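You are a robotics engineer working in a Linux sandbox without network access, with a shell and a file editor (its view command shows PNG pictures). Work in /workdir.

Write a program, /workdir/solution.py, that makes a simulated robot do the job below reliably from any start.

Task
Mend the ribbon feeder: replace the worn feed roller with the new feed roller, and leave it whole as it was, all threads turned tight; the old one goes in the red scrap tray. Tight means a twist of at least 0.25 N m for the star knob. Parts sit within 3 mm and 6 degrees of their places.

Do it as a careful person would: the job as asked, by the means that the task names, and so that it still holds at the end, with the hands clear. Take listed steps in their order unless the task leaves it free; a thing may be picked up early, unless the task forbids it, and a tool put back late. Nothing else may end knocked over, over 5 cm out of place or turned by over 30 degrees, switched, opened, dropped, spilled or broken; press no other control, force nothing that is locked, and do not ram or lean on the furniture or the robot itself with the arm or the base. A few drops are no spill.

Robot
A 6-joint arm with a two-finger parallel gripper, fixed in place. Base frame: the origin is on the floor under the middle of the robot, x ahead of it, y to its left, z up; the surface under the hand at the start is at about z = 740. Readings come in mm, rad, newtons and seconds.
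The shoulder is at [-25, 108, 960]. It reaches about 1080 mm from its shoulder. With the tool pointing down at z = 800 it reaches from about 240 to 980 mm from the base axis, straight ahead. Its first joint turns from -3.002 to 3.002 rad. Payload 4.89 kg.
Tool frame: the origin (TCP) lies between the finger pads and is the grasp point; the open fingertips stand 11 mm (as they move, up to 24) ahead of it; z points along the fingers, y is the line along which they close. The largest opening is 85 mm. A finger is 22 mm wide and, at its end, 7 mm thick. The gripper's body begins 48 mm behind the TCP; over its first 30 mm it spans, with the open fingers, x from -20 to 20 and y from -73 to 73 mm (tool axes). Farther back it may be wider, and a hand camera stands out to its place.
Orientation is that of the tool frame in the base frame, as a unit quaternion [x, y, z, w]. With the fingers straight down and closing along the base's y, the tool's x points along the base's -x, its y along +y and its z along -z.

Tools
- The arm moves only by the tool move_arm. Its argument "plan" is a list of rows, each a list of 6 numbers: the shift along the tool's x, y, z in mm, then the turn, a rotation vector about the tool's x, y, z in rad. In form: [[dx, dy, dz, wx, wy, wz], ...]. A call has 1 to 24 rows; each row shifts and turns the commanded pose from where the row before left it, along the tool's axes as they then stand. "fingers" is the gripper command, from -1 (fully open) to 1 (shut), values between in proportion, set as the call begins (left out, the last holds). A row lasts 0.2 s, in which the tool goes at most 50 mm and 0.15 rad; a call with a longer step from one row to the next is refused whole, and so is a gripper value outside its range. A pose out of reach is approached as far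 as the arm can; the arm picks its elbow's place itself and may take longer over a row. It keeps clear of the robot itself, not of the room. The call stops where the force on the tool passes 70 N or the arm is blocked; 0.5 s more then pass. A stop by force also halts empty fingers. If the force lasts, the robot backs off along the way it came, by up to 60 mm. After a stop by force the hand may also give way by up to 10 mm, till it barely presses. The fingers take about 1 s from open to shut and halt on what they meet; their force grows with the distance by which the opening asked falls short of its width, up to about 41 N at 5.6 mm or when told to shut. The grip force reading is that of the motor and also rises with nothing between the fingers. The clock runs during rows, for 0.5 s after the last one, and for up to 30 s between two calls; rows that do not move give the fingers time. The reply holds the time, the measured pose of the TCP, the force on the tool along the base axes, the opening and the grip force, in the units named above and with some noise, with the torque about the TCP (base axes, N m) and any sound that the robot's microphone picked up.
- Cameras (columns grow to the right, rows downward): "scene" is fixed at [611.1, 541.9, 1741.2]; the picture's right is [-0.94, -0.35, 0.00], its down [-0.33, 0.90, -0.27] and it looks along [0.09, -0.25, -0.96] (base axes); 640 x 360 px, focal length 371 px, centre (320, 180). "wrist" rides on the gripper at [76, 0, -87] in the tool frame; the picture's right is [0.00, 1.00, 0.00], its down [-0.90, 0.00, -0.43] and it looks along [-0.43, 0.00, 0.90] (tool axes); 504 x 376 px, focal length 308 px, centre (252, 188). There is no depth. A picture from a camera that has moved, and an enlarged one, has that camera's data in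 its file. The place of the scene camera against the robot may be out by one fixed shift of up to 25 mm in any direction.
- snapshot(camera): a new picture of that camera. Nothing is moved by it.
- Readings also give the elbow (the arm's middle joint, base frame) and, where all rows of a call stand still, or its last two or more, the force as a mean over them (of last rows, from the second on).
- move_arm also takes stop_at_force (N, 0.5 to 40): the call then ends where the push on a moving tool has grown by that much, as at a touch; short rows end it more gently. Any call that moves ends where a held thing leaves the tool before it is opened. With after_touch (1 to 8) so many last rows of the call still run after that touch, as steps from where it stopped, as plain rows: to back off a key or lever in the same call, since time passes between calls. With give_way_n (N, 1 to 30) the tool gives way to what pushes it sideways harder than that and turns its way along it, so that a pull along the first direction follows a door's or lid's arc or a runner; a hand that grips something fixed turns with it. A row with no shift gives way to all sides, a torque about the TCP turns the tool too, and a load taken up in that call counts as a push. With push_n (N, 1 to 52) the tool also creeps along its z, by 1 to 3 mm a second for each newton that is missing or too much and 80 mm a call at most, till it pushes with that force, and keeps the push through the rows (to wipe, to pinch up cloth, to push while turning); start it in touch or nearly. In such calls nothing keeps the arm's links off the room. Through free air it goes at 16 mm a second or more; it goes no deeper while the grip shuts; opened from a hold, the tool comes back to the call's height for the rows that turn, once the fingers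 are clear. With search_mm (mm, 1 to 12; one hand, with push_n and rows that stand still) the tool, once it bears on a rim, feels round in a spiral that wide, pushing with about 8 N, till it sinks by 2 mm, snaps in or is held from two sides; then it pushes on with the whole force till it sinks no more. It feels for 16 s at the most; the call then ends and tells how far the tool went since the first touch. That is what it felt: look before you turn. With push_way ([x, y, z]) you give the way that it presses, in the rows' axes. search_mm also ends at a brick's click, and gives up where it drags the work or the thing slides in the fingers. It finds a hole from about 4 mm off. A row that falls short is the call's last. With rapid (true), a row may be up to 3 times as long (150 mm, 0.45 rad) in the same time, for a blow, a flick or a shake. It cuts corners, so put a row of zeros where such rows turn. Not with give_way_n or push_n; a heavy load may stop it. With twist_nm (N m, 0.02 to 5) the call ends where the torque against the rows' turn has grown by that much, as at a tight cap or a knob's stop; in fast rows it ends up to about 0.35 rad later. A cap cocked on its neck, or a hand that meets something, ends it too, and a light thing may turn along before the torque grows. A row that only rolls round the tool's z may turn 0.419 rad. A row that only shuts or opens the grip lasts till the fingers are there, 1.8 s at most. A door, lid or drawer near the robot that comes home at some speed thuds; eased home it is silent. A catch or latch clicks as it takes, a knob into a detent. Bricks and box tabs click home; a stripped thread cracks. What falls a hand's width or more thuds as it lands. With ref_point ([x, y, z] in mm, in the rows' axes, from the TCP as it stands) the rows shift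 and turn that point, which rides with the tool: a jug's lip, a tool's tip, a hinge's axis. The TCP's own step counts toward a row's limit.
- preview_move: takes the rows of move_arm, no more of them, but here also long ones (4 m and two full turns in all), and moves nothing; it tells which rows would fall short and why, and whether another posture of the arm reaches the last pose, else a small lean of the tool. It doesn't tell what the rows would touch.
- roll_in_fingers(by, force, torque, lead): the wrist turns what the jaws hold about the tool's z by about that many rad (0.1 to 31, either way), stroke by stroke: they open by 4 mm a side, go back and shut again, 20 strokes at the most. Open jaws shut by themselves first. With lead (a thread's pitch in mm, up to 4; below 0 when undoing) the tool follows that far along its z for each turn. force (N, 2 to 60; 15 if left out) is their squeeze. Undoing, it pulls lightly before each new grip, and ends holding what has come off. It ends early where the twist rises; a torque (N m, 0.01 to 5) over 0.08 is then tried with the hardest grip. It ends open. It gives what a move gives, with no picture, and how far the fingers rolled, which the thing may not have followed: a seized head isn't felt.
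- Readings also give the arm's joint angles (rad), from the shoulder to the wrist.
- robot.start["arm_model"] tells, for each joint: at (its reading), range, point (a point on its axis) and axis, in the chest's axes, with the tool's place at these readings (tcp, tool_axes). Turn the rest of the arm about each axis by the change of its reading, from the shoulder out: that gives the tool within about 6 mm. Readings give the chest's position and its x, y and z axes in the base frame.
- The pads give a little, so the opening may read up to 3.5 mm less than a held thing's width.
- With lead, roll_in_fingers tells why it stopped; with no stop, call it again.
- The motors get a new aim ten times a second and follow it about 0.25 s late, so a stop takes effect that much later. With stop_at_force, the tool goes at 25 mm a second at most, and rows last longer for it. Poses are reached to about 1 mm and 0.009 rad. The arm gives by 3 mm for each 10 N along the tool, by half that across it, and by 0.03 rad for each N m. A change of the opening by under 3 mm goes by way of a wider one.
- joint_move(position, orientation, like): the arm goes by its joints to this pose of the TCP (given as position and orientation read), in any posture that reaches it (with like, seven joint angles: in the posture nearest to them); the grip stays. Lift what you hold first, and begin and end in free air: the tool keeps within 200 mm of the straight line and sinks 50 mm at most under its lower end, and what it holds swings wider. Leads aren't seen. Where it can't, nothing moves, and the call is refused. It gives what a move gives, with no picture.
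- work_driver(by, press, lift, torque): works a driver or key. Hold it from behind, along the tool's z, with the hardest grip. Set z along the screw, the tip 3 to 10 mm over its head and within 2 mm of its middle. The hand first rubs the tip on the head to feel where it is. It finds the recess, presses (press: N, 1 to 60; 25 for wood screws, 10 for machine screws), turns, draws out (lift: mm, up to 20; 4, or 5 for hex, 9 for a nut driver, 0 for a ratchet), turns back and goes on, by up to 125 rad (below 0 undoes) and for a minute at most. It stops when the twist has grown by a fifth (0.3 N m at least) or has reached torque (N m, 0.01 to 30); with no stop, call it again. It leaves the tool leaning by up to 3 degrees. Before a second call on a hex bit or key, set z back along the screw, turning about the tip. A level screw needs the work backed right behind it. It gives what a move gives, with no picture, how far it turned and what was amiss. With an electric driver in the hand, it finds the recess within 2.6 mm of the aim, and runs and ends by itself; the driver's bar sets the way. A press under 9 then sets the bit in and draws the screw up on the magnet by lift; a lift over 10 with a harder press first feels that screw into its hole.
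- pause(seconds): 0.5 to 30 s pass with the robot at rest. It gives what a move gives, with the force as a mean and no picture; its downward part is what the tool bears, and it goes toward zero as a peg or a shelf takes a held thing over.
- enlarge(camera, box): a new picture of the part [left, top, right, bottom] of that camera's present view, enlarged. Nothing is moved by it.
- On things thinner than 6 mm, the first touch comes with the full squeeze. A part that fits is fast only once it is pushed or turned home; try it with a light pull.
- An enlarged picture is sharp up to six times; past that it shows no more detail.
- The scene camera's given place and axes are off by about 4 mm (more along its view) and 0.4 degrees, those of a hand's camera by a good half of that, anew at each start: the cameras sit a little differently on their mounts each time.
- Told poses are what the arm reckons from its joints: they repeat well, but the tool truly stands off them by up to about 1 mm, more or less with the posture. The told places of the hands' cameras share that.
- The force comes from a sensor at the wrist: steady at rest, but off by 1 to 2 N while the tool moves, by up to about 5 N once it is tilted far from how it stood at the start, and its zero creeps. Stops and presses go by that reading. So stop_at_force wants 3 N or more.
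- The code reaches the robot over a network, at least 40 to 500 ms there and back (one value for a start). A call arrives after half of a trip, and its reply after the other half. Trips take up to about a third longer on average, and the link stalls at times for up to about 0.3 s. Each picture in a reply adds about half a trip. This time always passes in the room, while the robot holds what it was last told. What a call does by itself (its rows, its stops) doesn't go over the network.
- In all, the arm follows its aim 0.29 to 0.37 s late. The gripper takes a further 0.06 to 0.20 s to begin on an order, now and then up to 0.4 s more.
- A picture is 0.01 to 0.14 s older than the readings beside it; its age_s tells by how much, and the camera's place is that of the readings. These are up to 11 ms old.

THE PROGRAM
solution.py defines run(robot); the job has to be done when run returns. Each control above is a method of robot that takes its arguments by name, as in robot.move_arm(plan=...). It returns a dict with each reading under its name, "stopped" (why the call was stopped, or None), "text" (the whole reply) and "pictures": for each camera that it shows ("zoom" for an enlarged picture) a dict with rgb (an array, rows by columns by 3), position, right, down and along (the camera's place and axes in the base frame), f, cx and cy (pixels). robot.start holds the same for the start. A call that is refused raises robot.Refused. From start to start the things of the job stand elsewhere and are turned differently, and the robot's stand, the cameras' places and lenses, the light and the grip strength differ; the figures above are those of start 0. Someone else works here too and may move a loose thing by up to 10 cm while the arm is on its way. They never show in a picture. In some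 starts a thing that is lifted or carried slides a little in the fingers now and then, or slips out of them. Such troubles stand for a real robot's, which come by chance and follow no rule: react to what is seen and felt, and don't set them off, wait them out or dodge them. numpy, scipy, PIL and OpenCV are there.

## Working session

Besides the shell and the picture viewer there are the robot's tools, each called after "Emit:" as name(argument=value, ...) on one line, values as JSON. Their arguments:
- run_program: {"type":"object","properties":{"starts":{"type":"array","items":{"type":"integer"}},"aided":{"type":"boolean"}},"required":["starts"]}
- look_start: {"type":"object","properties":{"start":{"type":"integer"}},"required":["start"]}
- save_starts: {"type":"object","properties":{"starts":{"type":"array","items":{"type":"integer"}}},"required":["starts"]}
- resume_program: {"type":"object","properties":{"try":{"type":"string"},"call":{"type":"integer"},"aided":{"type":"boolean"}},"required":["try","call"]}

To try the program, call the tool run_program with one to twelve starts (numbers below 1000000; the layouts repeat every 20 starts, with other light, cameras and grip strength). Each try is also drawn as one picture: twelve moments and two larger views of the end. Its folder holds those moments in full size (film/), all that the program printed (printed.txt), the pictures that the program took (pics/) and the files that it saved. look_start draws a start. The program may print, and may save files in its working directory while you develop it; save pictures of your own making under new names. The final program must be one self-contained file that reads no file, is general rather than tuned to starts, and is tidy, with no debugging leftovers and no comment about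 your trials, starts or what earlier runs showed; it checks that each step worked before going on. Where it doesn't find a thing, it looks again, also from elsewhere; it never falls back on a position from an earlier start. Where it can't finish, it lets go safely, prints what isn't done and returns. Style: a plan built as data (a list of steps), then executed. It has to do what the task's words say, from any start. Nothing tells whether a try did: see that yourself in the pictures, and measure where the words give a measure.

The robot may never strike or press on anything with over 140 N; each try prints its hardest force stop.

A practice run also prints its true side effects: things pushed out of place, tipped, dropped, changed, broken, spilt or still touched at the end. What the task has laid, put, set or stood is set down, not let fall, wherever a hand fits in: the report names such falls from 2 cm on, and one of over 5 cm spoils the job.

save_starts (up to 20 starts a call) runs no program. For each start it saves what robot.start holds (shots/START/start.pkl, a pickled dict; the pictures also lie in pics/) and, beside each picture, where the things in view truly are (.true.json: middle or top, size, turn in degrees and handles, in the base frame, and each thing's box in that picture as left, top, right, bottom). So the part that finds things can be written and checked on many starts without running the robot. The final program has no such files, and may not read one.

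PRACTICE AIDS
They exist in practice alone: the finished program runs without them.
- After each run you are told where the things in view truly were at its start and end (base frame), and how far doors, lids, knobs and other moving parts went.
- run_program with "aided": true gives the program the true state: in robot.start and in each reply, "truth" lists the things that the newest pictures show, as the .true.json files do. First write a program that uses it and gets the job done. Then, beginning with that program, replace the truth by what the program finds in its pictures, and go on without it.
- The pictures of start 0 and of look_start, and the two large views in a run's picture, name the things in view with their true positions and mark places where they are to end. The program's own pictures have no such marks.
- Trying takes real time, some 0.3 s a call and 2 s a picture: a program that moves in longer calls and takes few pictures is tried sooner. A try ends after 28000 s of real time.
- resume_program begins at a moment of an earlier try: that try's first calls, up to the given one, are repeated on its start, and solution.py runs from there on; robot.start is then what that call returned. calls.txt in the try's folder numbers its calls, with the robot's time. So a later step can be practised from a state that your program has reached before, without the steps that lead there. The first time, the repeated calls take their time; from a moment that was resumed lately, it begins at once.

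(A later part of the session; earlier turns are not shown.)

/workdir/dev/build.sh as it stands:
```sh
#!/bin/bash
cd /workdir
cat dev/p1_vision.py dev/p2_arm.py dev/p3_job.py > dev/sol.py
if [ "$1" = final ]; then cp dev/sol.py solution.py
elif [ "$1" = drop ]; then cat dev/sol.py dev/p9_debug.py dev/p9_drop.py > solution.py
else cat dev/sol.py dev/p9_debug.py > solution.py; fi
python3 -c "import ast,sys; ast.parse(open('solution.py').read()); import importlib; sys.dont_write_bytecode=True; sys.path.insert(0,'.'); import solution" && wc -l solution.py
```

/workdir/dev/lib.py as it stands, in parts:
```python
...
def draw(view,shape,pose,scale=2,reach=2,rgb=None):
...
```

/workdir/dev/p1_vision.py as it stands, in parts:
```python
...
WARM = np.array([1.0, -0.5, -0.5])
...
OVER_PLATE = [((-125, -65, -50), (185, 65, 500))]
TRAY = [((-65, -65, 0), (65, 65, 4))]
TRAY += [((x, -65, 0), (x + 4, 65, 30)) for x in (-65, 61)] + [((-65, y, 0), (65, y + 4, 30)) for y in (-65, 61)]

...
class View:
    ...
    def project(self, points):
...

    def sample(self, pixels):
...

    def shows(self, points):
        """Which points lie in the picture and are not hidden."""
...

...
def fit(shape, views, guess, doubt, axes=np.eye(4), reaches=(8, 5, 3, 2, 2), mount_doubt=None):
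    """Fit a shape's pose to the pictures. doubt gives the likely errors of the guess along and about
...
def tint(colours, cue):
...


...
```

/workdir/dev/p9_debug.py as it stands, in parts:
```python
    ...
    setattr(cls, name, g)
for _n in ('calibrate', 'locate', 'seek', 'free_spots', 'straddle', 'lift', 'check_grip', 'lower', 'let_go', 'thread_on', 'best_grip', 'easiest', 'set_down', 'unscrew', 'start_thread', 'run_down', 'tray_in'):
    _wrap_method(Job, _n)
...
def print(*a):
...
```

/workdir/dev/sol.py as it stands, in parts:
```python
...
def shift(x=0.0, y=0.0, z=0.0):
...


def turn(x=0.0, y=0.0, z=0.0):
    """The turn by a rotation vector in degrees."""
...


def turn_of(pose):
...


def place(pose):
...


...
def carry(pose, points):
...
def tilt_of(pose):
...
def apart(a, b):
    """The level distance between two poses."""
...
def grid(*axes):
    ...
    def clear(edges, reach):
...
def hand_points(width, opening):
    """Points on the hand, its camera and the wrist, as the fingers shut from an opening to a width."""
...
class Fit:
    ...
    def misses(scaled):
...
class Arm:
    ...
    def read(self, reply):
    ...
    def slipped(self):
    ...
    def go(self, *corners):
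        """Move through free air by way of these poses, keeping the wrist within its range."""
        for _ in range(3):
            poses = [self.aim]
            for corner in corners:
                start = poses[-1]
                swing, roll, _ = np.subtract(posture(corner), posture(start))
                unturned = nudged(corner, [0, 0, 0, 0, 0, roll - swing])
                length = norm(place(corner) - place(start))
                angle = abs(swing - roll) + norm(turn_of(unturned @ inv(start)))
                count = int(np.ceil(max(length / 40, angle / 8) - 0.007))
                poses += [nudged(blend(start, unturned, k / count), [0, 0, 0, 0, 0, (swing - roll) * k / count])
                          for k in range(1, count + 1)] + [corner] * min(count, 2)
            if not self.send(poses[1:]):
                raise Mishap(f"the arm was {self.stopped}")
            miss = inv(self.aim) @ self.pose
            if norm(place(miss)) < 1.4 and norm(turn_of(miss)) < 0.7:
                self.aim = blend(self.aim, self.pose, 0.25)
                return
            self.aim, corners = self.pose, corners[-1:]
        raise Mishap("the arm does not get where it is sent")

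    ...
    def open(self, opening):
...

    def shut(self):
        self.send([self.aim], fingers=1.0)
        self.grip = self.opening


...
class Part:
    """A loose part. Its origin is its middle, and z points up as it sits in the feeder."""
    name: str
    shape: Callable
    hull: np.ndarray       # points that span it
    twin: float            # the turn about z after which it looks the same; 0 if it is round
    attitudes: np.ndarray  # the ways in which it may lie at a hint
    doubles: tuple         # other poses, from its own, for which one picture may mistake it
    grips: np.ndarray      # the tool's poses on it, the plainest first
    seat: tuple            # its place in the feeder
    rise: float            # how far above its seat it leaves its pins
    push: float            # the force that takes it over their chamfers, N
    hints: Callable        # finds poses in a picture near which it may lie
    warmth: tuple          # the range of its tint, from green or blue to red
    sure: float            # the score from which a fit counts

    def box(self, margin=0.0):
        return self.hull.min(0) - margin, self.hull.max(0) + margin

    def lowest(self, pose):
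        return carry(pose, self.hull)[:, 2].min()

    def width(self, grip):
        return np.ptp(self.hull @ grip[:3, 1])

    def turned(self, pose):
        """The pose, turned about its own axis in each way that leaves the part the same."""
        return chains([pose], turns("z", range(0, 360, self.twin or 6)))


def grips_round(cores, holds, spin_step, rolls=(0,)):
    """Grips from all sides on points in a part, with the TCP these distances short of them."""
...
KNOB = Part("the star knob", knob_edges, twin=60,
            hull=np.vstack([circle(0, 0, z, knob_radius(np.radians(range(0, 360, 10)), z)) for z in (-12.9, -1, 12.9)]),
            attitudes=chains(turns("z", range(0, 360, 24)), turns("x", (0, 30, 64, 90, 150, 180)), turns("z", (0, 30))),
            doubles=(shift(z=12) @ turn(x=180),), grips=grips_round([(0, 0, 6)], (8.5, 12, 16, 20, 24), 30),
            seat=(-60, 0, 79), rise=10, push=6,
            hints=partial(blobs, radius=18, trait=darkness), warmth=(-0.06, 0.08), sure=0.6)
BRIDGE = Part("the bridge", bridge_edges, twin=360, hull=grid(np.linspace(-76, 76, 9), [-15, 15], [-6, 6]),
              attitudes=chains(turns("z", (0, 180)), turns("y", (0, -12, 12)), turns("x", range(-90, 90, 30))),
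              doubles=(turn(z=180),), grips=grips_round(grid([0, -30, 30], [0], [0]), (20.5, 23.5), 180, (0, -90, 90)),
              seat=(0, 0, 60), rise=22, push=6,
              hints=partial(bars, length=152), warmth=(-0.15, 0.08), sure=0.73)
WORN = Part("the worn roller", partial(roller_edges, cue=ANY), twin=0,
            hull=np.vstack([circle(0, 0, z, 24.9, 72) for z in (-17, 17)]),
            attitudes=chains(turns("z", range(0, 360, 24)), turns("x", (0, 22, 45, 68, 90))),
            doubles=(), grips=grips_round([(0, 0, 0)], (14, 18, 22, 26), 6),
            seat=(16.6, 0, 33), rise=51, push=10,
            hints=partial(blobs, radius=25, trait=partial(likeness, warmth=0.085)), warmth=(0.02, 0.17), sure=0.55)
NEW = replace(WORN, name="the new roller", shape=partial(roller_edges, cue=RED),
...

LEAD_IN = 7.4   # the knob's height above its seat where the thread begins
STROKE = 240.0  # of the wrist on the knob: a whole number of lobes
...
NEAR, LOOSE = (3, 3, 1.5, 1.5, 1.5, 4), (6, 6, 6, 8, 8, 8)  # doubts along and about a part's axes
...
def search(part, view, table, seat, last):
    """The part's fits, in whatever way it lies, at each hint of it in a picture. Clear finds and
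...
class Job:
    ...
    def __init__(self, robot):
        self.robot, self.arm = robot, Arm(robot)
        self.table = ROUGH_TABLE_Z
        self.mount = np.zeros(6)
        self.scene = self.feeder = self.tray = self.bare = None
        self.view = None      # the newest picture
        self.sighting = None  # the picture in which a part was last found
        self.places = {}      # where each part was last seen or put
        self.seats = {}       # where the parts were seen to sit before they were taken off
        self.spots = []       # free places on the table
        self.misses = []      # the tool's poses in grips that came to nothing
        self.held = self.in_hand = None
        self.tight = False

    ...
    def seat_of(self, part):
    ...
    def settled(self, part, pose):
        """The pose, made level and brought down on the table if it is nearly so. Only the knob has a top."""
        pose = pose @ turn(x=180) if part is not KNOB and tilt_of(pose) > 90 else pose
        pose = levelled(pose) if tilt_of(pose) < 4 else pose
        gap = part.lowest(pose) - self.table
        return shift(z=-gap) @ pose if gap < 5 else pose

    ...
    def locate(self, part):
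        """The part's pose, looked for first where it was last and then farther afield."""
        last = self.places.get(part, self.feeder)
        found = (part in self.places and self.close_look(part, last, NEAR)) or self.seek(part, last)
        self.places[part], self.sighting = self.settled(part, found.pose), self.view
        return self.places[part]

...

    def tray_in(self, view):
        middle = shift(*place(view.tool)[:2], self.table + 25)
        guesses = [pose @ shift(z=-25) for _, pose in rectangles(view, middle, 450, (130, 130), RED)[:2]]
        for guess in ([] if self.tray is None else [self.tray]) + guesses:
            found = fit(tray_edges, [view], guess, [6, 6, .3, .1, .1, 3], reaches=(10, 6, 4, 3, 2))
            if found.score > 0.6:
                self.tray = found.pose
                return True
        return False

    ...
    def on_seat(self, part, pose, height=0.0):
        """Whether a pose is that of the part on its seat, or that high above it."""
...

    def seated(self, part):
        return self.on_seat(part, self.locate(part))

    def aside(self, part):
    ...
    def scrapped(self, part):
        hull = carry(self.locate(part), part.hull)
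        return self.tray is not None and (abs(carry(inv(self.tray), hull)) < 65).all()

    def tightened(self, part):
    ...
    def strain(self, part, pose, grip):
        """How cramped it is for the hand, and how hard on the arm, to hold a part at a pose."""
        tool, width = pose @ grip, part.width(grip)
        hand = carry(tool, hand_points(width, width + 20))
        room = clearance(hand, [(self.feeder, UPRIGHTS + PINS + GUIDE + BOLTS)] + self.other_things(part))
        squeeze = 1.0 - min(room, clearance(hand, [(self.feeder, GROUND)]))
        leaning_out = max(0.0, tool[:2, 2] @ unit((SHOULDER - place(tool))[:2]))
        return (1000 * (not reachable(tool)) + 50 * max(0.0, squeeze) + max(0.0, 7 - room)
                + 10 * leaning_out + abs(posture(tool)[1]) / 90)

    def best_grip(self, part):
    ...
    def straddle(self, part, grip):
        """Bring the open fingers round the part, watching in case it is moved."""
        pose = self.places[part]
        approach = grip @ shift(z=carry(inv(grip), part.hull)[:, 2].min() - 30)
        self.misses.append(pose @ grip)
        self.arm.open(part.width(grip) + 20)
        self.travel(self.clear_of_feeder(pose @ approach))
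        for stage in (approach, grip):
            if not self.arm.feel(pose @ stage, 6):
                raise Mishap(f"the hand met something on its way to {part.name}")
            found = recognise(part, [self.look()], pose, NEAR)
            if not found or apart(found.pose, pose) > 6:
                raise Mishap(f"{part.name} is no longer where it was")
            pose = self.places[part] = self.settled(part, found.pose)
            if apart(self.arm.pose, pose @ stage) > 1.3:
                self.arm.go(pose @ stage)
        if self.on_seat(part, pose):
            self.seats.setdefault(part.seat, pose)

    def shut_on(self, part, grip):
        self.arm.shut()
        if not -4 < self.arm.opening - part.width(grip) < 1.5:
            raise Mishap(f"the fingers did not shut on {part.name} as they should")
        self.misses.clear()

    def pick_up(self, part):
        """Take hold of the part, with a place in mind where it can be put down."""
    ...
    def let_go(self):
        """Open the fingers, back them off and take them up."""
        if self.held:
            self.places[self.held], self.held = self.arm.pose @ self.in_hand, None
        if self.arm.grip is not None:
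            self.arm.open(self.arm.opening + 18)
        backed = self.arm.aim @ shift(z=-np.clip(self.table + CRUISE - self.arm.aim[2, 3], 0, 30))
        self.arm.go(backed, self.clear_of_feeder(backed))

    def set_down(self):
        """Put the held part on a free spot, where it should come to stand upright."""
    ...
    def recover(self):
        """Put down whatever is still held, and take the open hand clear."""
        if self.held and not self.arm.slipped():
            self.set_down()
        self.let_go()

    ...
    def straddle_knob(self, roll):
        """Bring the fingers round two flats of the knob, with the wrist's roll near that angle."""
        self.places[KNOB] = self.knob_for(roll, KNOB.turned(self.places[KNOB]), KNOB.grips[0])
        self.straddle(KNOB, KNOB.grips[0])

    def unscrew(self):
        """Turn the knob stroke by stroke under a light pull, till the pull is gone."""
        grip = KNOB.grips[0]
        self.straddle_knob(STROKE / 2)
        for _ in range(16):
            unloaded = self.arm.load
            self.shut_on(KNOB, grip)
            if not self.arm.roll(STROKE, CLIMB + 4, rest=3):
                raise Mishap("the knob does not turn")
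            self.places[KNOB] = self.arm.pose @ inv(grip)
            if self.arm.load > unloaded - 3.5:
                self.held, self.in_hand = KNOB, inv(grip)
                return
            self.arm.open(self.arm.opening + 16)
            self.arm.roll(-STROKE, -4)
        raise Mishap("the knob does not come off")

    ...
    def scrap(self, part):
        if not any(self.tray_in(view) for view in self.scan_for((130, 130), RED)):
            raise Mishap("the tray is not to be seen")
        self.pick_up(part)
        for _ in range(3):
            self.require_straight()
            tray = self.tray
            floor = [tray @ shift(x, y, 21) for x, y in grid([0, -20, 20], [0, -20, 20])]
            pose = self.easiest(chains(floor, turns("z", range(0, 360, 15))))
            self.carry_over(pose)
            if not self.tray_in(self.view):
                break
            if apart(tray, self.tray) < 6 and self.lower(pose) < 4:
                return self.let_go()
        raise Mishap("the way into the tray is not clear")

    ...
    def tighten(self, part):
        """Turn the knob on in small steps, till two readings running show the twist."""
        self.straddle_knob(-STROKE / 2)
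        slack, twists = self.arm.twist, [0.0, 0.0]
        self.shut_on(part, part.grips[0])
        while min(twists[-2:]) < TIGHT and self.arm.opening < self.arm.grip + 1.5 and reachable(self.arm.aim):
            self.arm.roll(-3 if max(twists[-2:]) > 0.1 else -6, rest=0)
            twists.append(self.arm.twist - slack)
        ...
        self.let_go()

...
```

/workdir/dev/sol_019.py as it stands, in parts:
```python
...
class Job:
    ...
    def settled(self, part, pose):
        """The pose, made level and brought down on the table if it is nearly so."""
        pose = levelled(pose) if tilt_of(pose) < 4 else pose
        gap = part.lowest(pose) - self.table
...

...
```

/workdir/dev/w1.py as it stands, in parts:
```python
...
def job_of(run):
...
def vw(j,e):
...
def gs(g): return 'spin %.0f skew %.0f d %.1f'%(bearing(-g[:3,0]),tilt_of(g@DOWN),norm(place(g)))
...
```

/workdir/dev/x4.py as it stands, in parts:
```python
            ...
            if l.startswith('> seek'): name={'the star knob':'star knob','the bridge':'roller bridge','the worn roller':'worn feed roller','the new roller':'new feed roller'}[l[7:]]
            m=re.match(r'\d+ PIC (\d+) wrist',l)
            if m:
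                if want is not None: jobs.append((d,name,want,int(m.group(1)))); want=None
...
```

View /tmp/a.png

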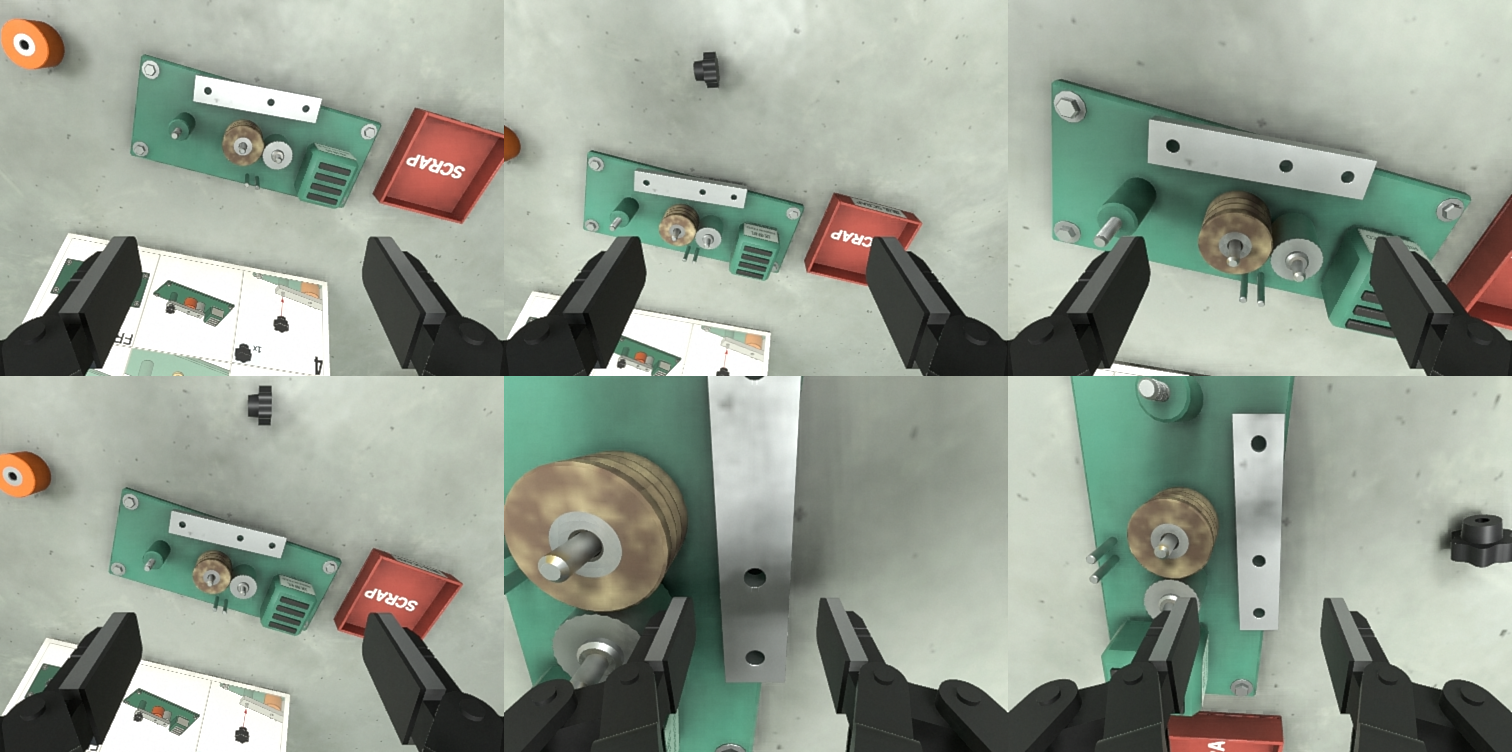

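```bash
cd /workdir; python3 - <<'EOF'
def sub(s,a,b,n=1):
    assert s.count(a)==n,(a,s.count(a)); return s.replace(a,b)
p='dev/p2_arm.py'; s=open(p).read()
s=sub(s,'''        for _ in range(3):
            poses = [self.aim]
''','''        for tolerance in (1.4, 1.4, 3.0):
            poses = [self.aim]
''')
s=sub(s,"if norm(place(miss)) < 1.4 and norm(turn_of(miss)) < 0.7:","if norm(place(miss)) < tolerance and norm(turn_of(miss)) < tolerance / 2:")
open(p,'w').write(s)

p='dev/p3_job.py'; s=open(p).read()
s=sub(s,'''        """The pose, made level and brought down on the table if it is nearly so. Only the knob has a top."""
        pose = pose @ turn(x=180) if part is not KNOB and tilt_of(pose) > 90 else pose
''','''        """The pose, made level and brought down on the table if it is nearly so."""
''')
s=sub(s,'''        self.places[part], self.sighting = self.settled(part, found.pose), self.view
''','''        flip = part is not KNOB and tilt_of(found.pose) > 90  # only the knob has a top and a bottom
        self.places[part], self.sighting = self.settled(part, found.pose @ turn(x=180 * flip)), self.view
''')
s=sub(s,"if not found or apart(found.pose, pose) > 6:","if not found or apart(found.pose, pose) > 5 or norm(turn_of(inv(pose) @ found.pose)) > 15:")
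s=sub(s,'''              doubles=(turn(z=180),), grips=grips_round(grid([0, -30, 30], [0], [0]), (20.5, 23.5), 180, (0, -90, 90)),
              seat=(0, 0, 60), rise=22, push=6,
''','''              grips=grips_round(grid(range(-60, 61, 10), [0], [0]), (20.5, 23.5), 180, (0, -90, 90)),
              doubles=(turn(z=180),), seat=(0, 0, 60), rise=22, push=6,
''')
s=sub(s,'''            doubles=(shift(z=12) @ turn(x=180),), grips=grips_round([(0, 0, 6)], (8.5, 12, 16, 20, 24), 30),
            seat=(-60, 0, 79), rise=10, push=6,
''','''            grips=grips_round([(0, 0, 6)], (8.5, 12, 16, 20, 24), 30),
            doubles=(shift(z=12) @ turn(x=180),), seat=(-60, 0, 79), rise=10, push=6,
''')
s=sub(s,'''            doubles=(), grips=grips_round([(0, 0, 0)], (14, 18, 22, 26), 6),
            seat=(16.6, 0, 33), rise=51, push=10,
''','''            grips=grips_round([(0, 0, 0)], (14, 18, 22, 26, 31), 6),
            doubles=(), seat=(16.6, 0, 33), rise=51, push=10,
''')
s=sub(s,'''    doubles: tuple         # other poses, from its own, for which one picture may mistake it
    grips: np.ndarray      # the tool's poses on it, the plainest first
''','''    grips: np.ndarray      # the tool's poses on it
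    doubles: tuple         # other poses, from its own, for which one picture may mistake it
''')
s=sub(s,'''LEAD_IN = 7.4 ''','''KNOB_GRIP = KNOB.grips[0]  # from straight above, on two flats
PLAY = 14.0     # how much wider than a part the fingers open
LEAD_IN = 7.4 ''')
s=sub(s,"hand_points(width, width + 20)","hand_points(width, width + PLAY)",2)
s=sub(s,"self.arm.open(part.width(grip) + 20)","self.arm.open(part.width(grip) + PLAY)")
s=sub(s,"self.arm.open(self.arm.opening + 18)","self.arm.release()")
s=sub(s,"self.arm.open(self.arm.opening + 16)","self.arm.release()",2)
s=sub(s,"KNOB.turned(self.places[KNOB]), KNOB.grips[0])","KNOB.turned(self.places[KNOB]), KNOB_GRIP)")
s=sub(s,"self.straddle(KNOB, KNOB.grips[0])","self.straddle(KNOB, KNOB_GRIP)")
s=sub(s,"        grip = KNOB.grips[0]\n","",2)
s=sub(s,"self.shut_on(KNOB, grip)","self.shut_on(KNOB, KNOB_GRIP)",2)
s=sub(s,"self.places[KNOB] = self.arm.pose @ inv(grip)","self.places[KNOB] = self.arm.pose @ inv(KNOB_GRIP)",2)
s=sub(s,"self.held, self.in_hand = KNOB, inv(grip)","self.held, self.in_hand = KNOB, inv(KNOB_GRIP)")
s=sub(s,"self.shut_on(part, part.grips[0])","self.shut_on(part, KNOB_GRIP)")
s=sub(s,'''        self.held = self.in_hand = None
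''','''        self.fallen = set()   # parts that slipped and have not been in the fingers since
        self.held = self.in_hand = None
''')
s=sub(s,"        return self.on_seat(part, self.locate(part))\n","        return self.on_seat(part, self.locate(part)) and part not in self.fallen\n")
s=sub(s,"return self.tray is not None and (abs(carry(inv(self.tray), hull)) < 65).all()","return self.tray is not None and (abs(carry(inv(self.tray), hull)) < 65).all() and part not in self.fallen")
s=sub(s,'''        self.misses.clear()
''','''        self.misses.clear()
        self.fallen.discard(part)
''')
s=sub(s,'''        if self.held and not self.arm.slipped():
            self.set_down()
''','''        if self.held and self.arm.slipped():
            self.fallen.add(self.held)
        elif self.held:
            self.set_down()
''')
open(p,'w').write(s)
p='dev/p2_arm.py'; s=open(p).read()
s=sub(s,'''    def shut(self):
''','''    def release(self):
        self.open(self.opening + 16)

    def shut(self):
''')
open(p,'w').write(s)
EOF
dev/build.sh drop; awk 'length>120{print FILENAME": "FNR}' dev/sol.py
cat > dev/x5.py <<'EOF'
from w1 import *
j,L,tr=job_of('023_start7')
del j.places[KNOB]; j.places[BRIDGE]=shift(577.8,288.3,759.1)@turn(z=95.3); j.sighting=vw(j,L[39])
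t=time.time(); g=j.best_grip(BRIDGE); print(gs(g),place(g),j.strain(BRIDGE,j.places[BRIDGE],g),time.time()-t)
j.places[BRIDGE]=j.seat_of(BRIDGE); j.sighting=vw(j,L[39]); g=j.best_grip(BRIDGE); print(gs(g),place(g),j.strain(BRIDGE,j.places[BRIDGE],g))
del j.places[BRIDGE]; j.tray=shift(600,555,740)
for x,y in ((0,0),(36,0),(36,36),(30,-36)):
  for tl in (0,90):
    j.places[WORN]=shift(600+x,555+y,761+8*(tl>0))@turn(x=tl); j.sighting=vw(j,L[39]); t=time.time()
    g=j.best_grip(WORN); print(x,y,tl,gs(g),'%.1f'%j.strain(WORN,j.places[WORN],g),'%.1fs'%(time.time()-t))
EOF
python3 dev/x5.py
```

```text
1356 solution.py
spin -0 skew 0 d 54.0 [-50.    0.   20.5] 4.155241844655711 0.22751617431640625
spin -0 skew 0 d 20.5 [ 0.   0.  20.5] 1.6058911569865724
0 0 0 spin 66 skew 0 d 14.0 0.3 1.3s
0 0 90 spin 90 skew 60 d 14.0 6.4 0.4s
36 0 0 spin 6 skew 0 d 14.0 0.3 1.2s
36 0 90 spin 108 skew 60 d 22.0 5.8 0.4s
36 36 0 spin -0 skew 0 d 14.0 52.3 1.2s
36 36 90 spin 108 skew 60 d 22.0 5.8 0.4s
30 -36 0 spin -0 skew 0 d 14.0 52.3 1.2s
30 -36 90 spin 102 skew 60 d 22.0 6.7 0.4s
```

```bash
cd /workdir; python3 - <<'EOF'
def sub(s,a,b,n=1):
    assert s.count(a)==n,(a,s.count(a)); return s.replace(a,b)
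p='dev/p1_vision.py'; s=open(p).read()
s=sub(s,"TRAY = [((-65, -65, 0), (65, 65, 4))]\n","TRAY_FLOOR = 4.0\nTRAY = [((-65, -65, 0), (65, 65, TRAY_FLOOR))]\n")
open(p,'w').write(s)
p='dev/p3_job.py'; s=open(p).read()
s=sub(s,"(14, 18, 22, 26, 31)","(14, 18, 22, 26, 32)")
s=sub(s,'brought down on the table if it is nearly so."""','brought down on the table or the tray\'s floor if it is nearly so."""')
s=sub(s,"gap = part.lowest(pose) - self.table\n","gap = part.lowest(pose) - self.table - TRAY_FLOOR * self.in_tray(part, pose)\n")
s=sub(s,'''        hull = carry(self.locate(part), part.hull)
        return self.tray is not None and (abs(carry(inv(self.tray), hull)) < 65).all() and part not in self.fallen
''','''        return self.in_tray(part, self.locate(part)) and part not in self.fallen
''')
s=sub(s,'''    def seated(self, part):
''','''    def in_tray(self, part, pose):
        return self.tray is not None and (abs(carry(inv(self.tray) @ pose, part.hull)) < 65).all()

    def seated(self, part):
''')
s=sub(s,"tray @ shift(x, y, 21) for","tray @ shift(x, y, TRAY_FLOOR + 17) for")
s=s.replace("tray_in(","spot_tray(")
open(p,'w').write(s)
p='dev/p9_debug.py'; s=open(p).read()
s=s.replace("'tray_in'","'spot_tray'")
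open(p,'w').write(s)
EOF
dev/build.sh drop; awk 'length>120{print FILENAME": "FNR}' dev/sol.py; python3 dev/x5.py
```

```text
1359 solution.py
spin -0 skew 0 d 54.0 [-50.    0.   20.5] 4.155241844655711 0.23147320747375488
spin -0 skew 0 d 20.5 [ 0.   0.  20.5] 1.6058911569865724
0 0 0 spin 66 skew 0 d 14.0 0.3 1.2s
0 0 90 spin 90 skew 60 d 14.0 6.4 0.4s
36 0 0 spin 6 skew 0 d 14.0 0.3 1.2s
36 0 90 spin 108 skew 60 d 22.0 5.8 0.4s
36 36 0 spin 36 skew 0 d 32.0 5.5 1.2s
36 36 90 spin 108 skew 60 d 22.0 5.8 0.4s
30 -36 0 spin 30 skew 0 d 32.0 5.6 1.2s
30 -36 90 spin 102 skew 60 d 22.0 6.7 0.4s
```

Emit:
run_program(starts=[7,9,11,14,17,19], aided=true)

```text
start 7: the program ran to its end; ended at 1510 s after 571 calls; force stops 0; side effects: none; picture: runs/024_start7/film.png
truly, at the start (base frame, mm): new feed roller middle [587.0, 29.0, 757.0], turned 20.0 degrees; roller bridge middle [630.0, 270.0, 800.0], turned -90.0 degrees; star knob middle [630.0, 210.0, 819.0], turned -90.0 degrees; worn feed roller middle [630.0, 287.0, 773.0], turned -90.0 degrees; red scrap tray top [600.0, 555.0, 744.0], turned -90.0 degrees
truly, at the end (base frame, mm): new feed roller middle [630.0, 287.0, 773.0], turned 163.0 degrees; roller bridge middle [630.0, 270.0, 800.0], turned -90.0 degrees; star knob middle [630.0, 210.0, 819.0], turned 158.0 degrees; worn feed roller middle [600.0, 558.0, 761.0], turned -11.0 degrees; red scrap tray top [600.0, 558.0, 744.0], turned -89.0 degrees; leaflet middle [938.0, 279.0, 873.0], turned -88.0 degrees
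DROP the star knob at [538. 178. 858.] [([671.0, 68.0, 757.0], 90)]
unscrew the star knob and set it aside: staged drop
unscrew the star knob and set it aside: the star knob is not to be seen
DROP the bridge at [493. 295. 857.] [([497.0, 294.0, 746.0], 0)]
lift off the bridge and set it aside: staged drop
DROP the worn roller at [622. 468. 862.] [([624.0, 528.0, 769.0], 90)]
put the worn roller in the scrap tray: staged drop
put the worn roller in the scrap tray: the worn roller sits askew in the fingers
DROP the new roller at [619. 211. 862.] [([529.0, 245.0, 766.0], 154)]
put the new roller on the shaft: staged drop
DROP the bridge at [498. 305. 858.] [([506.0, 298.0, 746.0], 0)]
put the bridge back on its pins: staged drop
screw the star knob back on: the star knob sits askew in the fingers
DROP the star knob at [624. 196. 858.] [([525.0, 36.0, 753.0], 180)]
screw the star knob back on: staged drop
screw the star knob back on: the star knob sits askew in the fingers
screw the star knob back on: the star knob sits askew in the fingers
done: tighten the star knob

start 9: the program ran to its end; ended at 1291 s after 583 calls; force stops 0; side effects: none; picture: runs/024_start9/film.png
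truly, at the start (base frame, mm): new feed roller middle [821.0, 440.0, 757.0], turned 21.0 degrees; roller bridge middle [680.0, 370.0, 800.0], turned -90.0 degrees; star knob middle [680.0, 310.0, 819.0], turned -90.0 degrees; worn feed roller middle [680.0, 387.0, 773.0], turned -90.0 degrees; red scrap tray top [650.0, 655.0, 744.0], turned -90.0 degrees
truly, at the end (base frame, mm): new feed roller middle [681.0, 387.0, 773.0], turned -28.0 degrees; roller bridge middle [681.0, 370.0, 800.0], turned -90.0 degrees; star knob middle [680.0, 310.0, 819.0], turned -16.0 degrees; worn feed roller middle [651.0, 655.0, 761.0], turned -107.0 degrees; red scrap tray top [650.0, 655.0, 744.0], turned -90.0 degrees; leaflet middle [989.0, 369.0, 873.0], turned -83.0 degrees
DROP the star knob at [562. 280. 857.] [([574.0, 342.0, 753.0], 180)]
unscrew the star knob and set it aside: staged drop
DROP the bridge at [555. 470. 856.] [([547.0, 478.0, 755.0], 90)]
lift off the bridge and set it aside: staged drop
DROP the worn roller at [666. 416. 861.] [([816.0, 262.0, 757.0], 0)]
put the worn roller in the scrap tray: staged drop
DROP the new roller at [698. 387. 861.] [([728.0, 327.0, 769.0], 180)]
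put the new roller on the shaft: staged drop
put the bridge back on its pins: the bridge is no longer where it was
put the bridge back on its pins: the bridge sits askew in the fingers
DROP the bridge at [450. 536. 857.] [([451.0, 537.0, 746.0], 0)]
put the bridge back on its pins: staged drop
screw the star knob back on: the star knob sits askew in the fingers
screw the star knob back on: the star knob sits askew in the fingers
DROP the star knob at [677. 307. 857.] [([639.0, 308.0, 765.0], 180)]
screw the star knob back on: staged drop
screw the star knob back on: the star knob is no longer where it was
screw the star knob back on: the star knob is not to be seen in the fingers
screw the star knob back on: the star knob sits askew in the fingers
screw the star knob back on: the star knob sits askew in the fingers
done: tighten the star knob

start 11: the program ran to its end; ended at 1031 s after 482 calls; force stops 0; side effects: none; picture: runs/024_start11/film.png
truly, at the start (base frame, mm): new feed roller middle [709.0, -41.0, 757.0], turned -153.0 degrees; roller bridge middle [780.0, 270.0, 800.0], turned -90.0 degrees; star knob middle [780.0, 210.0, 819.0], turned -90.0 degrees; worn feed roller middle [780.0, 287.0, 773.0], turned -90.0 degrees; red scrap tray top [750.0, 555.0, 744.0], turned -90.0 degrees
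truly, at the end (base frame, mm): new feed roller middle [780.0, 287.0, 773.0], turned -61.0 degrees; roller bridge middle [780.0, 271.0, 800.0], turned -90.0 degrees; star knob middle [780.0, 210.0, 819.0], turned -21.0 degrees; worn feed roller middle [752.0, 555.0, 761.0], turned -45.0 degrees; red scrap tray top [750.0, 555.0, 744.0], turned -90.0 degrees; leaflet middle [1116.0, 272.0, 873.0], turned -72.0 degrees
DROP the star knob at [780. 199. 858.] [([758.0, 96.0, 757.0], 90)]
unscrew the star knob and set it aside: staged drop
DROP the bridge at [651. 295. 857.] [([650.0, 296.0, 746.0], 0)]
lift off the bridge and set it aside: staged drop
DROP the worn roller at [746. 531. 862.] [([482.0, 431.0, 765.0], 90)]
put the worn roller in the scrap tray: staged drop
put the worn roller in the scrap tray: the worn roller sits askew in the fingers
DROP the new roller at [705.   3. 862.] [([706.0, 7.0, 757.0], 0)]
put the new roller on the shaft: staged drop
DROP the bridge at [655. 284. 857.] [([654.0, 282.0, 746.0], 0)]
put the bridge back on its pins: staged drop
screw the star knob back on: the star knob sits askew in the fingers
DROP the star knob at [746. 208. 858.] [([623.0, 324.0, 753.0], 180)]
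screw the star knob back on: staged drop
screw the star knob back on: the star knob sits askew in the fingers
screw the star knob back on: the star knob sits askew in the fingers
done: tighten the star knob

start 14: the program ran to its end; ended at 991 s after 462 calls; force stops 0; side effects: none; picture: runs/024_start14/film.png
truly, at the start (base frame, mm): new feed roller middle [585.0, 34.0, 757.0], turned -28.0 degrees; roller bridge middle [730.0, 220.0, 800.0], turned -90.0 degrees; star knob middle [730.0, 160.0, 819.0], turned -90.0 degrees; worn feed roller middle [730.0, 237.0, 773.0], turned -90.0 degrees; red scrap tray top [700.0, 505.0, 744.0], turned -90.0 degrees; scrap tray middle [700.0, 505.0, 755.0], turned -90.0 degrees
truly, at the end (base frame, mm): new feed roller middle [730.0, 236.0, 773.0], turned -63.0 degrees; roller bridge middle [731.0, 220.0, 800.0], turned -90.0 degrees; star knob middle [730.0, 160.0, 819.0], turned 150.0 degrees; worn feed roller middle [698.0, 524.0, 761.0], turned 115.0 degrees; red scrap tray top [697.0, 524.0, 744.0], turned -87.0 degrees; leaflet middle [1000.0, 187.0, 873.0], turned -72.0 degrees
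DROP the star knob at [599. 135. 858.] [([598.0, 100.0, 757.0], 90)]
unscrew the star knob and set it aside: staged drop
lift off the bridge and set it aside: the part slipped out of the fingers
DROP the worn roller at [716. 405. 861.] [([717.0, 512.0, 761.0], 180)]
put the worn roller in the scrap tray: staged drop
put the new roller on the shaft: the part slipped out of the fingers
put the bridge back on its pins: the hand met something on its way to the bridge
put the bridge back on its pins: the hand met something on its way to the bridge
DROP the bridge at [852. 213. 856.] [([851.0, 208.0, 746.0], 180)]
put the bridge back on its pins: staged drop
put the bridge back on its pins: the part slipped out of the fingers
screw the star knob back on: the star knob sits askew in the fingers
DROP the star knob at [654. 159. 857.] [([448.0, 236.0, 757.0], 90)]
screw the star knob back on: staged drop
screw the star knob back on: the star knob sits askew in the fingers
done: tighten the star knob

start 17: the program ran to its end; ended at 1004 s after 486 calls; force stops 0; side effects: none; picture: runs/024_start17/film.png
truly, at the start (base frame, mm): new feed roller middle [721.0, 70.0, 757.0], turned -21.0 degrees; roller bridge middle [780.0, 320.0, 800.0], turned -90.0 degrees; star knob middle [780.0, 260.0, 819.0], turned -90.0 degrees; worn feed roller middle [780.0, 337.0, 773.0], turned -90.0 degrees; red scrap tray top [750.0, 605.0, 744.0], turned -90.0 degrees
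truly, at the end (base frame, mm): new feed roller middle [779.0, 337.0, 773.0], turned 55.0 degrees; roller bridge middle [781.0, 321.0, 800.0], turned -90.0 degrees; star knob middle [780.0, 260.0, 819.0], turned -18.0 degrees; worn feed roller middle [734.0, 605.0, 761.0], turned -79.0 degrees; red scrap tray top [749.0, 604.0, 744.0], turned -90.0 degrees; leaflet middle [1116.0, 232.0, 873.0], turned -74.0 degrees
DROP the star knob at [720. 242. 858.] [([783.0, 139.0, 756.0], 64)]
unscrew the star knob and set it aside: staged drop
DROP the bridge at [730. 335. 857.] [([732.0, 338.0, 758.0], 0)]
lift off the bridge and set it aside: staged drop
DROP the worn roller at [743. 594. 861.] [([743.0, 600.0, 761.0], 0)]
put the worn roller in the scrap tray: staged drop
put the new roller on the shaft: the new roller is no longer where it was
DROP the new roller at [659.  32. 862.] [([659.0, 31.0, 757.0], 0)]
put the new roller on the shaft: staged drop
DROP the bridge at [691. 348. 857.] [([655.0, 337.0, 746.0], 0)]
put the bridge back on its pins: staged drop
screw the star knob back on: the star knob sits askew in the fingers
DROP the star knob at [709. 237. 858.] [([512.0, 352.0, 753.0], 180)]
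screw the star knob back on: staged drop
screw the star knob back on: the star knob sits askew in the fingers
screw the star knob back on: the star knob sits askew in the fingers
done: tighten the star knob

start 19: the program ran to its end; ended at 1368 s after 558 calls; force stops 0; side effects: none; picture: runs/024_start19/film.png
truly, at the start (base frame, mm): new feed roller middle [533.0, -465.0, 757.0], turned -153.0 degrees; roller bridge middle [630.0, -430.0, 800.0], turned -90.0 degrees; star knob middle [630.0, -490.0, 819.0], turned -90.0 degrees; worn feed roller middle [630.0, -413.0, 773.0], turned -90.0 degrees; red scrap tray top [600.0, -145.0, 744.0], turned -90.0 degrees
truly, at the end (base frame, mm): new feed roller middle [630.0, -413.0, 773.0], turned -83.0 degrees; roller bridge middle [630.0, -430.0, 800.0], turned -90.0 degrees; star knob middle [630.0, -490.0, 819.0], turned 159.0 degrees; worn feed roller middle [599.0, -146.0, 761.0], turned -93.0 degrees; red scrap tray top [600.0, -146.0, 744.0], turned -90.0 degrees; leaflet middle [907.0, -477.0, 873.0], turned -92.0 degrees
DROP the star knob at [ 536. -526.  857.] [([432.0, -489.0, 757.0], 90)]
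unscrew the star knob and set it aside: staged drop
DROP the bridge at [ 356. -490.  856.] [([361.0, -502.0, 755.0], 90)]
lift off the bridge and set it aside: staged drop
DROP the worn roller at [ 594. -164.  861.] [([589.0, -167.0, 761.0], 0)]
put the worn roller in the scrap tray: staged drop
put the new roller on the shaft: the new roller is no longer where it was
DROP the new roller at [ 550. -400.  861.] [([366.0, -425.0, 765.0], 90)]
put the new roller on the shaft: staged drop
put the new roller on the shaft: the new roller sits askew in the fingers
put the bridge back on its pins: the bridge is no longer where it was
put the bridge back on its pins: the bridge sits askew in the fingers
DROP the bridge at [ 569. -410.  857.] [([569.0, -411.0, 758.0], 0)]
put the bridge back on its pins: staged drop
put the bridge back on its pins: the bridge sits askew in the fingers
screw the star knob back on: the star knob sits askew in the fingers
DROP the star knob at [ 499. -525.  858.] [([485.0, -434.0, 753.0], 180)]
screw the star knob back on: staged drop
screw the star knob back on: the star knob sits askew in the fingers
screw the star knob back on: the star knob sits askew in the fingers
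done: tighten the star knob
```

```bash
cd /workdir; n=$(grep -n "DROP the star" runs/024_start7/trace.txt | head -1 | cut -d: -f1); sed -n "$n,+330p" runs/024_start7/trace.txt | grep "search\|located\|##" | cut -c1-200 | head -18; echo; n=$(grep -n "done: put the new" runs/024_start14/trace.txt | head -1 | cut -d: -f1); sed -n "$n,+150p" runs/024_start14/trace.txt | grep -v "^  fit\|PIC" | cut -c1-170 | head -60; python3 - <<'EOF'
import sys; sys.path.insert(0,'dev')
from w1 import *
j,L,tr=job_of('024_start14'); last={}
for i,e in enumerate(L):
    for t in e['truth']:
        if t['name'] in('leaflet','red scrap tray','roller bridge'):
            c=np.array(t.get('centre') or t['top'])
            if t['name'] not in last or norm(c-last[t['name']])>3 and (t['name']!='roller bridge' or c[2]<760): print(i,e['tag'],t['name'],c,t['yaw'])
            last[t['name']]=c
EOF
```

```text
## DROP the star knob at [538. 178. 858.] [([671.0, 68.0, 757.0], 90)]
## unscrew the star knob and set it aside: staged drop
  search 34.0s | 0.78 [652.2 208.3 757.4] y1.4 t93.5 | 0.75 [620.7 204.4 816.3] y-1.3 t93.9 | 0.84 [870.5 187.2 815.2] y-175.8 t88.3 | 0.74 [651.7 356.1 756.2] y-177.4 t62.0
  search 20.2s | 0.78 [673.2  65.6 757.1] y-91.1 t29.8 | 0.67 [811.6 246.3 753.5] y121.2 t34.9 | 0.60 [553.3 424.  757.7] y65.3 t71.7
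  search 21.7s | 0.82 [922.9 177.2 756.6] y94.6 t53.5 | 0.73 [633.2 368.5 756.8] y-165.1 t68.6 | 0.81 [914.6 329.6 755.9] y175.6 t62.4 | 0.63 [674.9  72.1 755.1] y-71.1 t2.2
  search 7.5s
  search 20.8s | 0.83 [634.4 387.2 817.2] y118.3 t40.5 | 0.73 [578.6 286.4 814.7] y-164.6 t7.6
  search 26.9s | 0.64 [826.3  46.9 815.1] y-158.8 t81.9 | 0.61 [822.4 141.6 758.6] y92.9 t54.9 | 0.60 [819.3  56.7 820. ] y16.8 t98.4
  search 26.1s | 0.65 [612.2 294.4 785.2] y-143.7 t88.0 | 0.68 [629.3 406.1 756.9] y-178.5 t5.5 | 0.61 [627.3 417.4 757. ] y29.0 t25.2
  search 15.5s | 0.67 [ 657.8 -409.3  753.4] y-178.2 t122.7 | 0.64 [ 337.3 -413.6  754.9] y-107.4 t90.6
  search 20.6s | 0.70 [619.9 300.1 786.6] y93.3 t38.7 | 0.68 [232.3 538.  787.1] y90.7 t82.0
  search 16.3s | 0.80 [850.  173.9 785.9] y92.3 t73.3 | 0.77 [888.6 199.3 785.7] y-133.7 t72.0 | 0.74 [851.3 143.1 784.4] y92.3 t73.1 | 0.77 [964.6 245.9 753.7] y108.8 t59.9
  search 18.0s
## unscrew the star knob and set it aside: the star knob is not to be seen
  search 26.7s | 0.80 [636.1 206.4 787.6] y0.6 t93.7 | 0.71 [650.  208.6 756.3] y-1.4 t93.9 | 0.79 [918.6 184.8 786.2] y102.9 t36.9 | 0.69 [679.7  63.3 752.9] y-125.1 t88.4
  search 14.7s | 0.76 [573.5 155.3 752.4] y-0.7 t94.8 | 0.79 [673.7  65.9 756.8] y-91.4 t30.5
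  located [672.8  65.6 758.4] y-67.5 t89.9
## done: unscrew the star knob and set it aside

## done: put the new roller on the shaft
> let_go
> locate the bridge
204 t 452.7 6  [858.4, 220.4, 875.2] y-98.9 t0.5 j105 F [-0.01, 0.42, -0.32] T 0.0 w 66.0  
> seek the bridge
206 t 458.2 23  [858.7, 220.9, 1060.4] y5.8 t0.4 j0 F [-0.26, 0.15, -0.71] T 0.02 w 66.0  
207 t 459.5 1 {'fingers': -1.0} [858.7, 220.9, 1060.4] y5.8 t0.4 j0 F [-0.37, 0.33, -0.47] T 0.0 w 85.2  
  search 5.9s | 1.00 [856.1 220.1 747.4] y109.1 t1.6
209 t 466.1 6  [756.2, 118.6, 1060.3] y6.0 t0.3 j-7 F [-0.52, -0.04, -0.72] T 0.01 w 85.2  
211 t 470.1 13  [855.8, 220.9, 875.3] y6.0 t0.3 j0 F [-0.09, 0.24, -1.06] T 0.02 w 85.2  
  located [855.7 220.2 746.2] y109.0 t0.0
> free_spots the bridge
213 t 474.2 16  [604.7, 249.2, 1060.4] y11.9 t0.3 j-0 F [-0.77, 0.23, -0.79] T 0.0 w 85.2  
> best_grip the bridge
  grip spin -0 skew 0 d 20.5 w 30.0 strain 1.1 tooltilt 0
> straddle the bridge
215 t 476.2 1 {'fingers': -0.04} [604.7, 249.2, 1060.3] y11.9 t0.2 j-0 F [-0.19, 0.23, -0.57] T 0.01 w 44.4  
216 t 481.3 22  [855.1, 220.3, 875.4] y109.1 t0.3 j-103 F [-0.35, 0.21, -1.04] T 0.01 w 44.4  
217 t 485.7 5 {'stop_at_force': 6} [855.1, 220.3, 782.1] y109.1 t0.3 j-103 F [-0.5, 0.0, 0.1] T 0.0 w 44.4  
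219 t 487.1 1 {'stop_at_force': 6} [854.9, 220.5, 781.1] y109.1 t0.3 j-103 F [-0.1, 0.0, -0.8] T 0.0 w 44.4 stopped in row 1: the force on the tool changed by as much as 
## put the bridge back on its pins: the hand met something on its way to the bridge
> let_go
220 t 489.0 6  [855.5, 220.3, 875.4] y109.1 t0.3 j-103 F [-0.45, 0.38, -0.16] T -0.01 w 44.4  
> locate the bridge
221 t 490.1 2  [855.5, 220.3, 875.3] y109.1 t0.3 j-103 F [-0.1, 0.2, -0.2] T -0.01 w 44.4  
  located [855.8 220.3 746.2] y108.8 t0.0
> free_spots the bridge
223 t 495.4 22  [604.2, 249.5, 1059.6] y11.9 t0.2 j-0 F [-0.27, 0.14, -0.72] T 0.01 w 44.4  
224 t 496.9 1 {'fingers': -1.0} [604.2, 249.5, 1059.7] y11.9 t0.2 j-0 F [-0.09, 0.11, -0.22] T -0.01 w 84.7  
> best_grip the bridge
  grip spin 180 skew 0 d 20.5 w 30.0 strain 0.9 tooltilt 0
> straddle the bridge
226 t 498.9 1 {'fingers': -0.04} [604.2, 249.5, 1059.7] y11.9 t0.2 j-0 F [0.07, 0.09, -0.23] T 0.0 w 44.9  
227 t 503.6 20  [855.2, 220.5, 875.4] y-71.3 t0.2 j77 F [0.08, 0.53, -0.82] T 0.0 w 44.9  
228 t 508.0 5 {'stop_at_force': 6} [855.9, 220.9, 782.1] y-71.3 t0.2 j78 F [0.1, 0.0, -0.1] T 0.01 w 44.9  
230 t 509.5 1 {'stop_at_force': 6} [855.5, 220.8, 776.4] y-71.3 t0.2 j78 F [-0.2, -0.2, -0.4] T 0.0 w 44.9 stopped in row 1: the force on the tool changed by as much as w
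## put the bridge back on its pins: the hand met something on its way to the bridge
> let_go
231 t 511.4 6  [855.9, 220.4, 875.3] y-71.3 t0.2 j77 F [-0.52, 0.14, -0.41] T 0.01 w 44.9  
> locate the bridge
232 t 512.5 2  [855.9, 220.4, 875.2] y-71.3 t0.2 j77 F [-0.2, 0.2, -1.0] T 0.01 w 44.9  
  located [855.7 220.7 746.2] y108.8 t0.0
> free_spots the bridge
234 t 517.4 20  [603.9, 249.8, 1059.5] y11.8 t0.2 j0 F [-0.57, 0.19, -0.89] T 0.0 w 44.9  
235 t 518.9 1 {'fingers': -1.0} [603.9, 249.8, 1059.5] y11.8 t0.2 j0 F [-0.16, 0.34, -0.97] T -0.01 w 84.7  
> best_grip the bridge
  grip spin -0 skew 0 d 20.5 w 30.0 strain 1.1 tooltilt 0
> straddle the bridge
237 t 521.1 1 {'fingers': -0.04} [603.9, 249.8, 1059.5] y11.8 t0.2 j0 F [-0.27, 0.37, -0.98] T -0.01 w 44.9  
238 t 526.2 22  [855.7, 220.7, 875.4] y108.7 t0.0 j-103 F [0.19, 0.28, -0.77] T 0.01 w 44.9  
239 t 530.6 5 {'stop_at_force': 6} [855.9, 221.0, 782.5] y108.7 t0.0 j-103 F [-0.5, 0.5, 0.0] T 0.0 w 44.9  
241 t 532.1 1 {'stop_at_force': 6} [856.2, 220.9, 768.1] y108.7 t0.1 j-103 F [-1.0, 0.3, 1.7] T 0.0 w 44.9  
243 t 533.8 1 {'fingers': 1.0} [856.1, 220.9, 766.4] y109.0 t0.3 j-103 F [-0.45, 0.27, 0.24] T -0.02 w 30.0  
> easiest
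  easiest [729.3 219.9 800. ] y90.1 t0.0 strain 3.6 tooltilt 0
> thread_on
> lift
244 t 538.1 5 {'stop_at_force': 12} [855.6, 221.0, 857.0] y109.0 t0.3 j-103 F [-0.3, 0.1, -2.4] T -0.01 w 30.0  
245 t 539.6 4  [852.0, 212.7, 866.8] y109.3 t8.5 j-101 F [-0.15, 0.39, -2.73] T 0.01 w 30.0  
246 t 541.4 1 {'fingers': -1.0} [852.1, 212.7, 867.1] y109.2 t8.5 j-101 F [0.15, 0.47, -1.44] T 0.01 w 85.2  
0 1 roller bridge [730. 220. 800.] -90.0
0 1 red scrap tray [700. 505. 744.] -90.0
1 3 leaflet [984. 185. 873.] -70.0
19 94 roller bridge [859. 221. 753.] -70.0
29 123 red scrap tray [697. 524. 744.] -87.0
47 176 roller bridge [856. 220. 746.] -71.0
47 176 leaflet [992. 186. 873.] -71.0
63 222 leaflet [995. 187. 873.] -72.0
69 242 leaflet [1000.  187.  873.] -72.0
70 248 roller bridge [851. 208. 746.] -69.0
```

```bash
cd /workdir; cat > dev/x6.py <<'EOF'
from w1 import *
j,L,tr=job_of('024_start7'); ims=[]
s=tr[tr.index('DROP the star'):tr.index('done: unscrew')]
pics=[int(x) for x in re.findall(r'PIC (\d+) wrist',s)]
true=shift(672.8,65.6,757.4)
last=L[pics[-1]]; v=vw(j,last)
f=search(KNOB,v,j.table,j.seat_of(KNOB),true)[0][0]; true=f.pose; print(f.score,place(true),true[:3,2])
for i in pics[1:]:
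    e=L[i]; v=vw(j,e)
    if v.shows(carry(true,KNOB.hull)).mean()<.9: continue
    g=fit(KNOB.shape,[v],true,NEAR,true)
    hs=KNOB.hints(v,shift(*place(v.tool)[:2],j.table+30),450)
    col=v.sample(v.project(carry(g.pose,.7*KNOB.hull))[None])
    print(i,place(v.tool).round(0),'%.2f'%g.score,'tint %.3f'%np.median(tint(col,WARM)),[k for k,h in enumerate(hs) if apart(h,true)<25])
    im=draw(v,KNOB.shape,g.pose,scale=4,rgb=e['pic']['rgb']); c=(v.project(place(true))*4).astype(int); im=np.pad(im,((150,150),(150,150),(0,0)))
    ims.append(im[c[1]:c[1]+300,c[0]:c[0]+300])
ims=(ims+[ims[0]*0]*10)[:10]
cv2.imwrite('/tmp/a.png',np.vstack([np.hstack(ims[:5]),np.hstack(ims[5:])])[:,:,::-1])
print(s.count('search'),[ (m.group(1)) for m in re.finditer(r'PIC (\d+) wrist\n  search',s)])
EOF
python3 dev/x6.py
```

```text
0.9602649006622517 [672.82  65.61 755.79] [0.92 0.38 0.  ]
12 [ 541.  176. 1061.] 0.94 tint -0.006 [0]
13 [ 681.  303. 1061.] 0.95 tint -0.005 [2]
14 [ 650.  299. 1060.] 0.99 tint -0.004 [0]
16 [ 353.  107. 1060.] 0.92 tint -0.004 [0]
17 [ 703.  -29. 1060.] 0.90 tint -0.005 [0]
20 [ 728.  244. 1061.] 0.92 tint -0.005 [1]
27 [ 641.  211. 1061.] 0.94 tint -0.005 [1]
28 [ 644. -106. 1061.] 0.93 tint -0.005 [0]
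33 [ 532.  178. 1061.] 0.95 tint -0.005 [0]
40 [ 683.  225. 1061.] 0.99 tint -0.005 [1]
43 [ 736.  259. 1060.] 0.91 tint -0.004 [1]
45 [ 741.  232. 1061.] 0.88 tint -0.004 [0]
47 [541. 176. 920.] 0.98 tint -0.004 [0]
48 [ 541.  176. 1060.] 0.93 tint -0.006 [0]
49 [ 665.  301. 1060.] 0.99 tint -0.004 [2]
50 [ 678.  303. 1060.] 0.99 tint -0.006 [2]
52 [ 354.  108. 1060.] 0.89 tint -0.003 [0]
53 [ 610.  246. 1060.] 0.89 tint -0.004 [1]
54 [ 704.  -28. 1061.] 0.88 tint -0.004 [0]
55 [672.  65. 876.] 0.97 tint -0.006 [0]
13 ['12', '16', '20', '24', '25', '28', '32', '36', '39', '42', '46', '48', '52']
```

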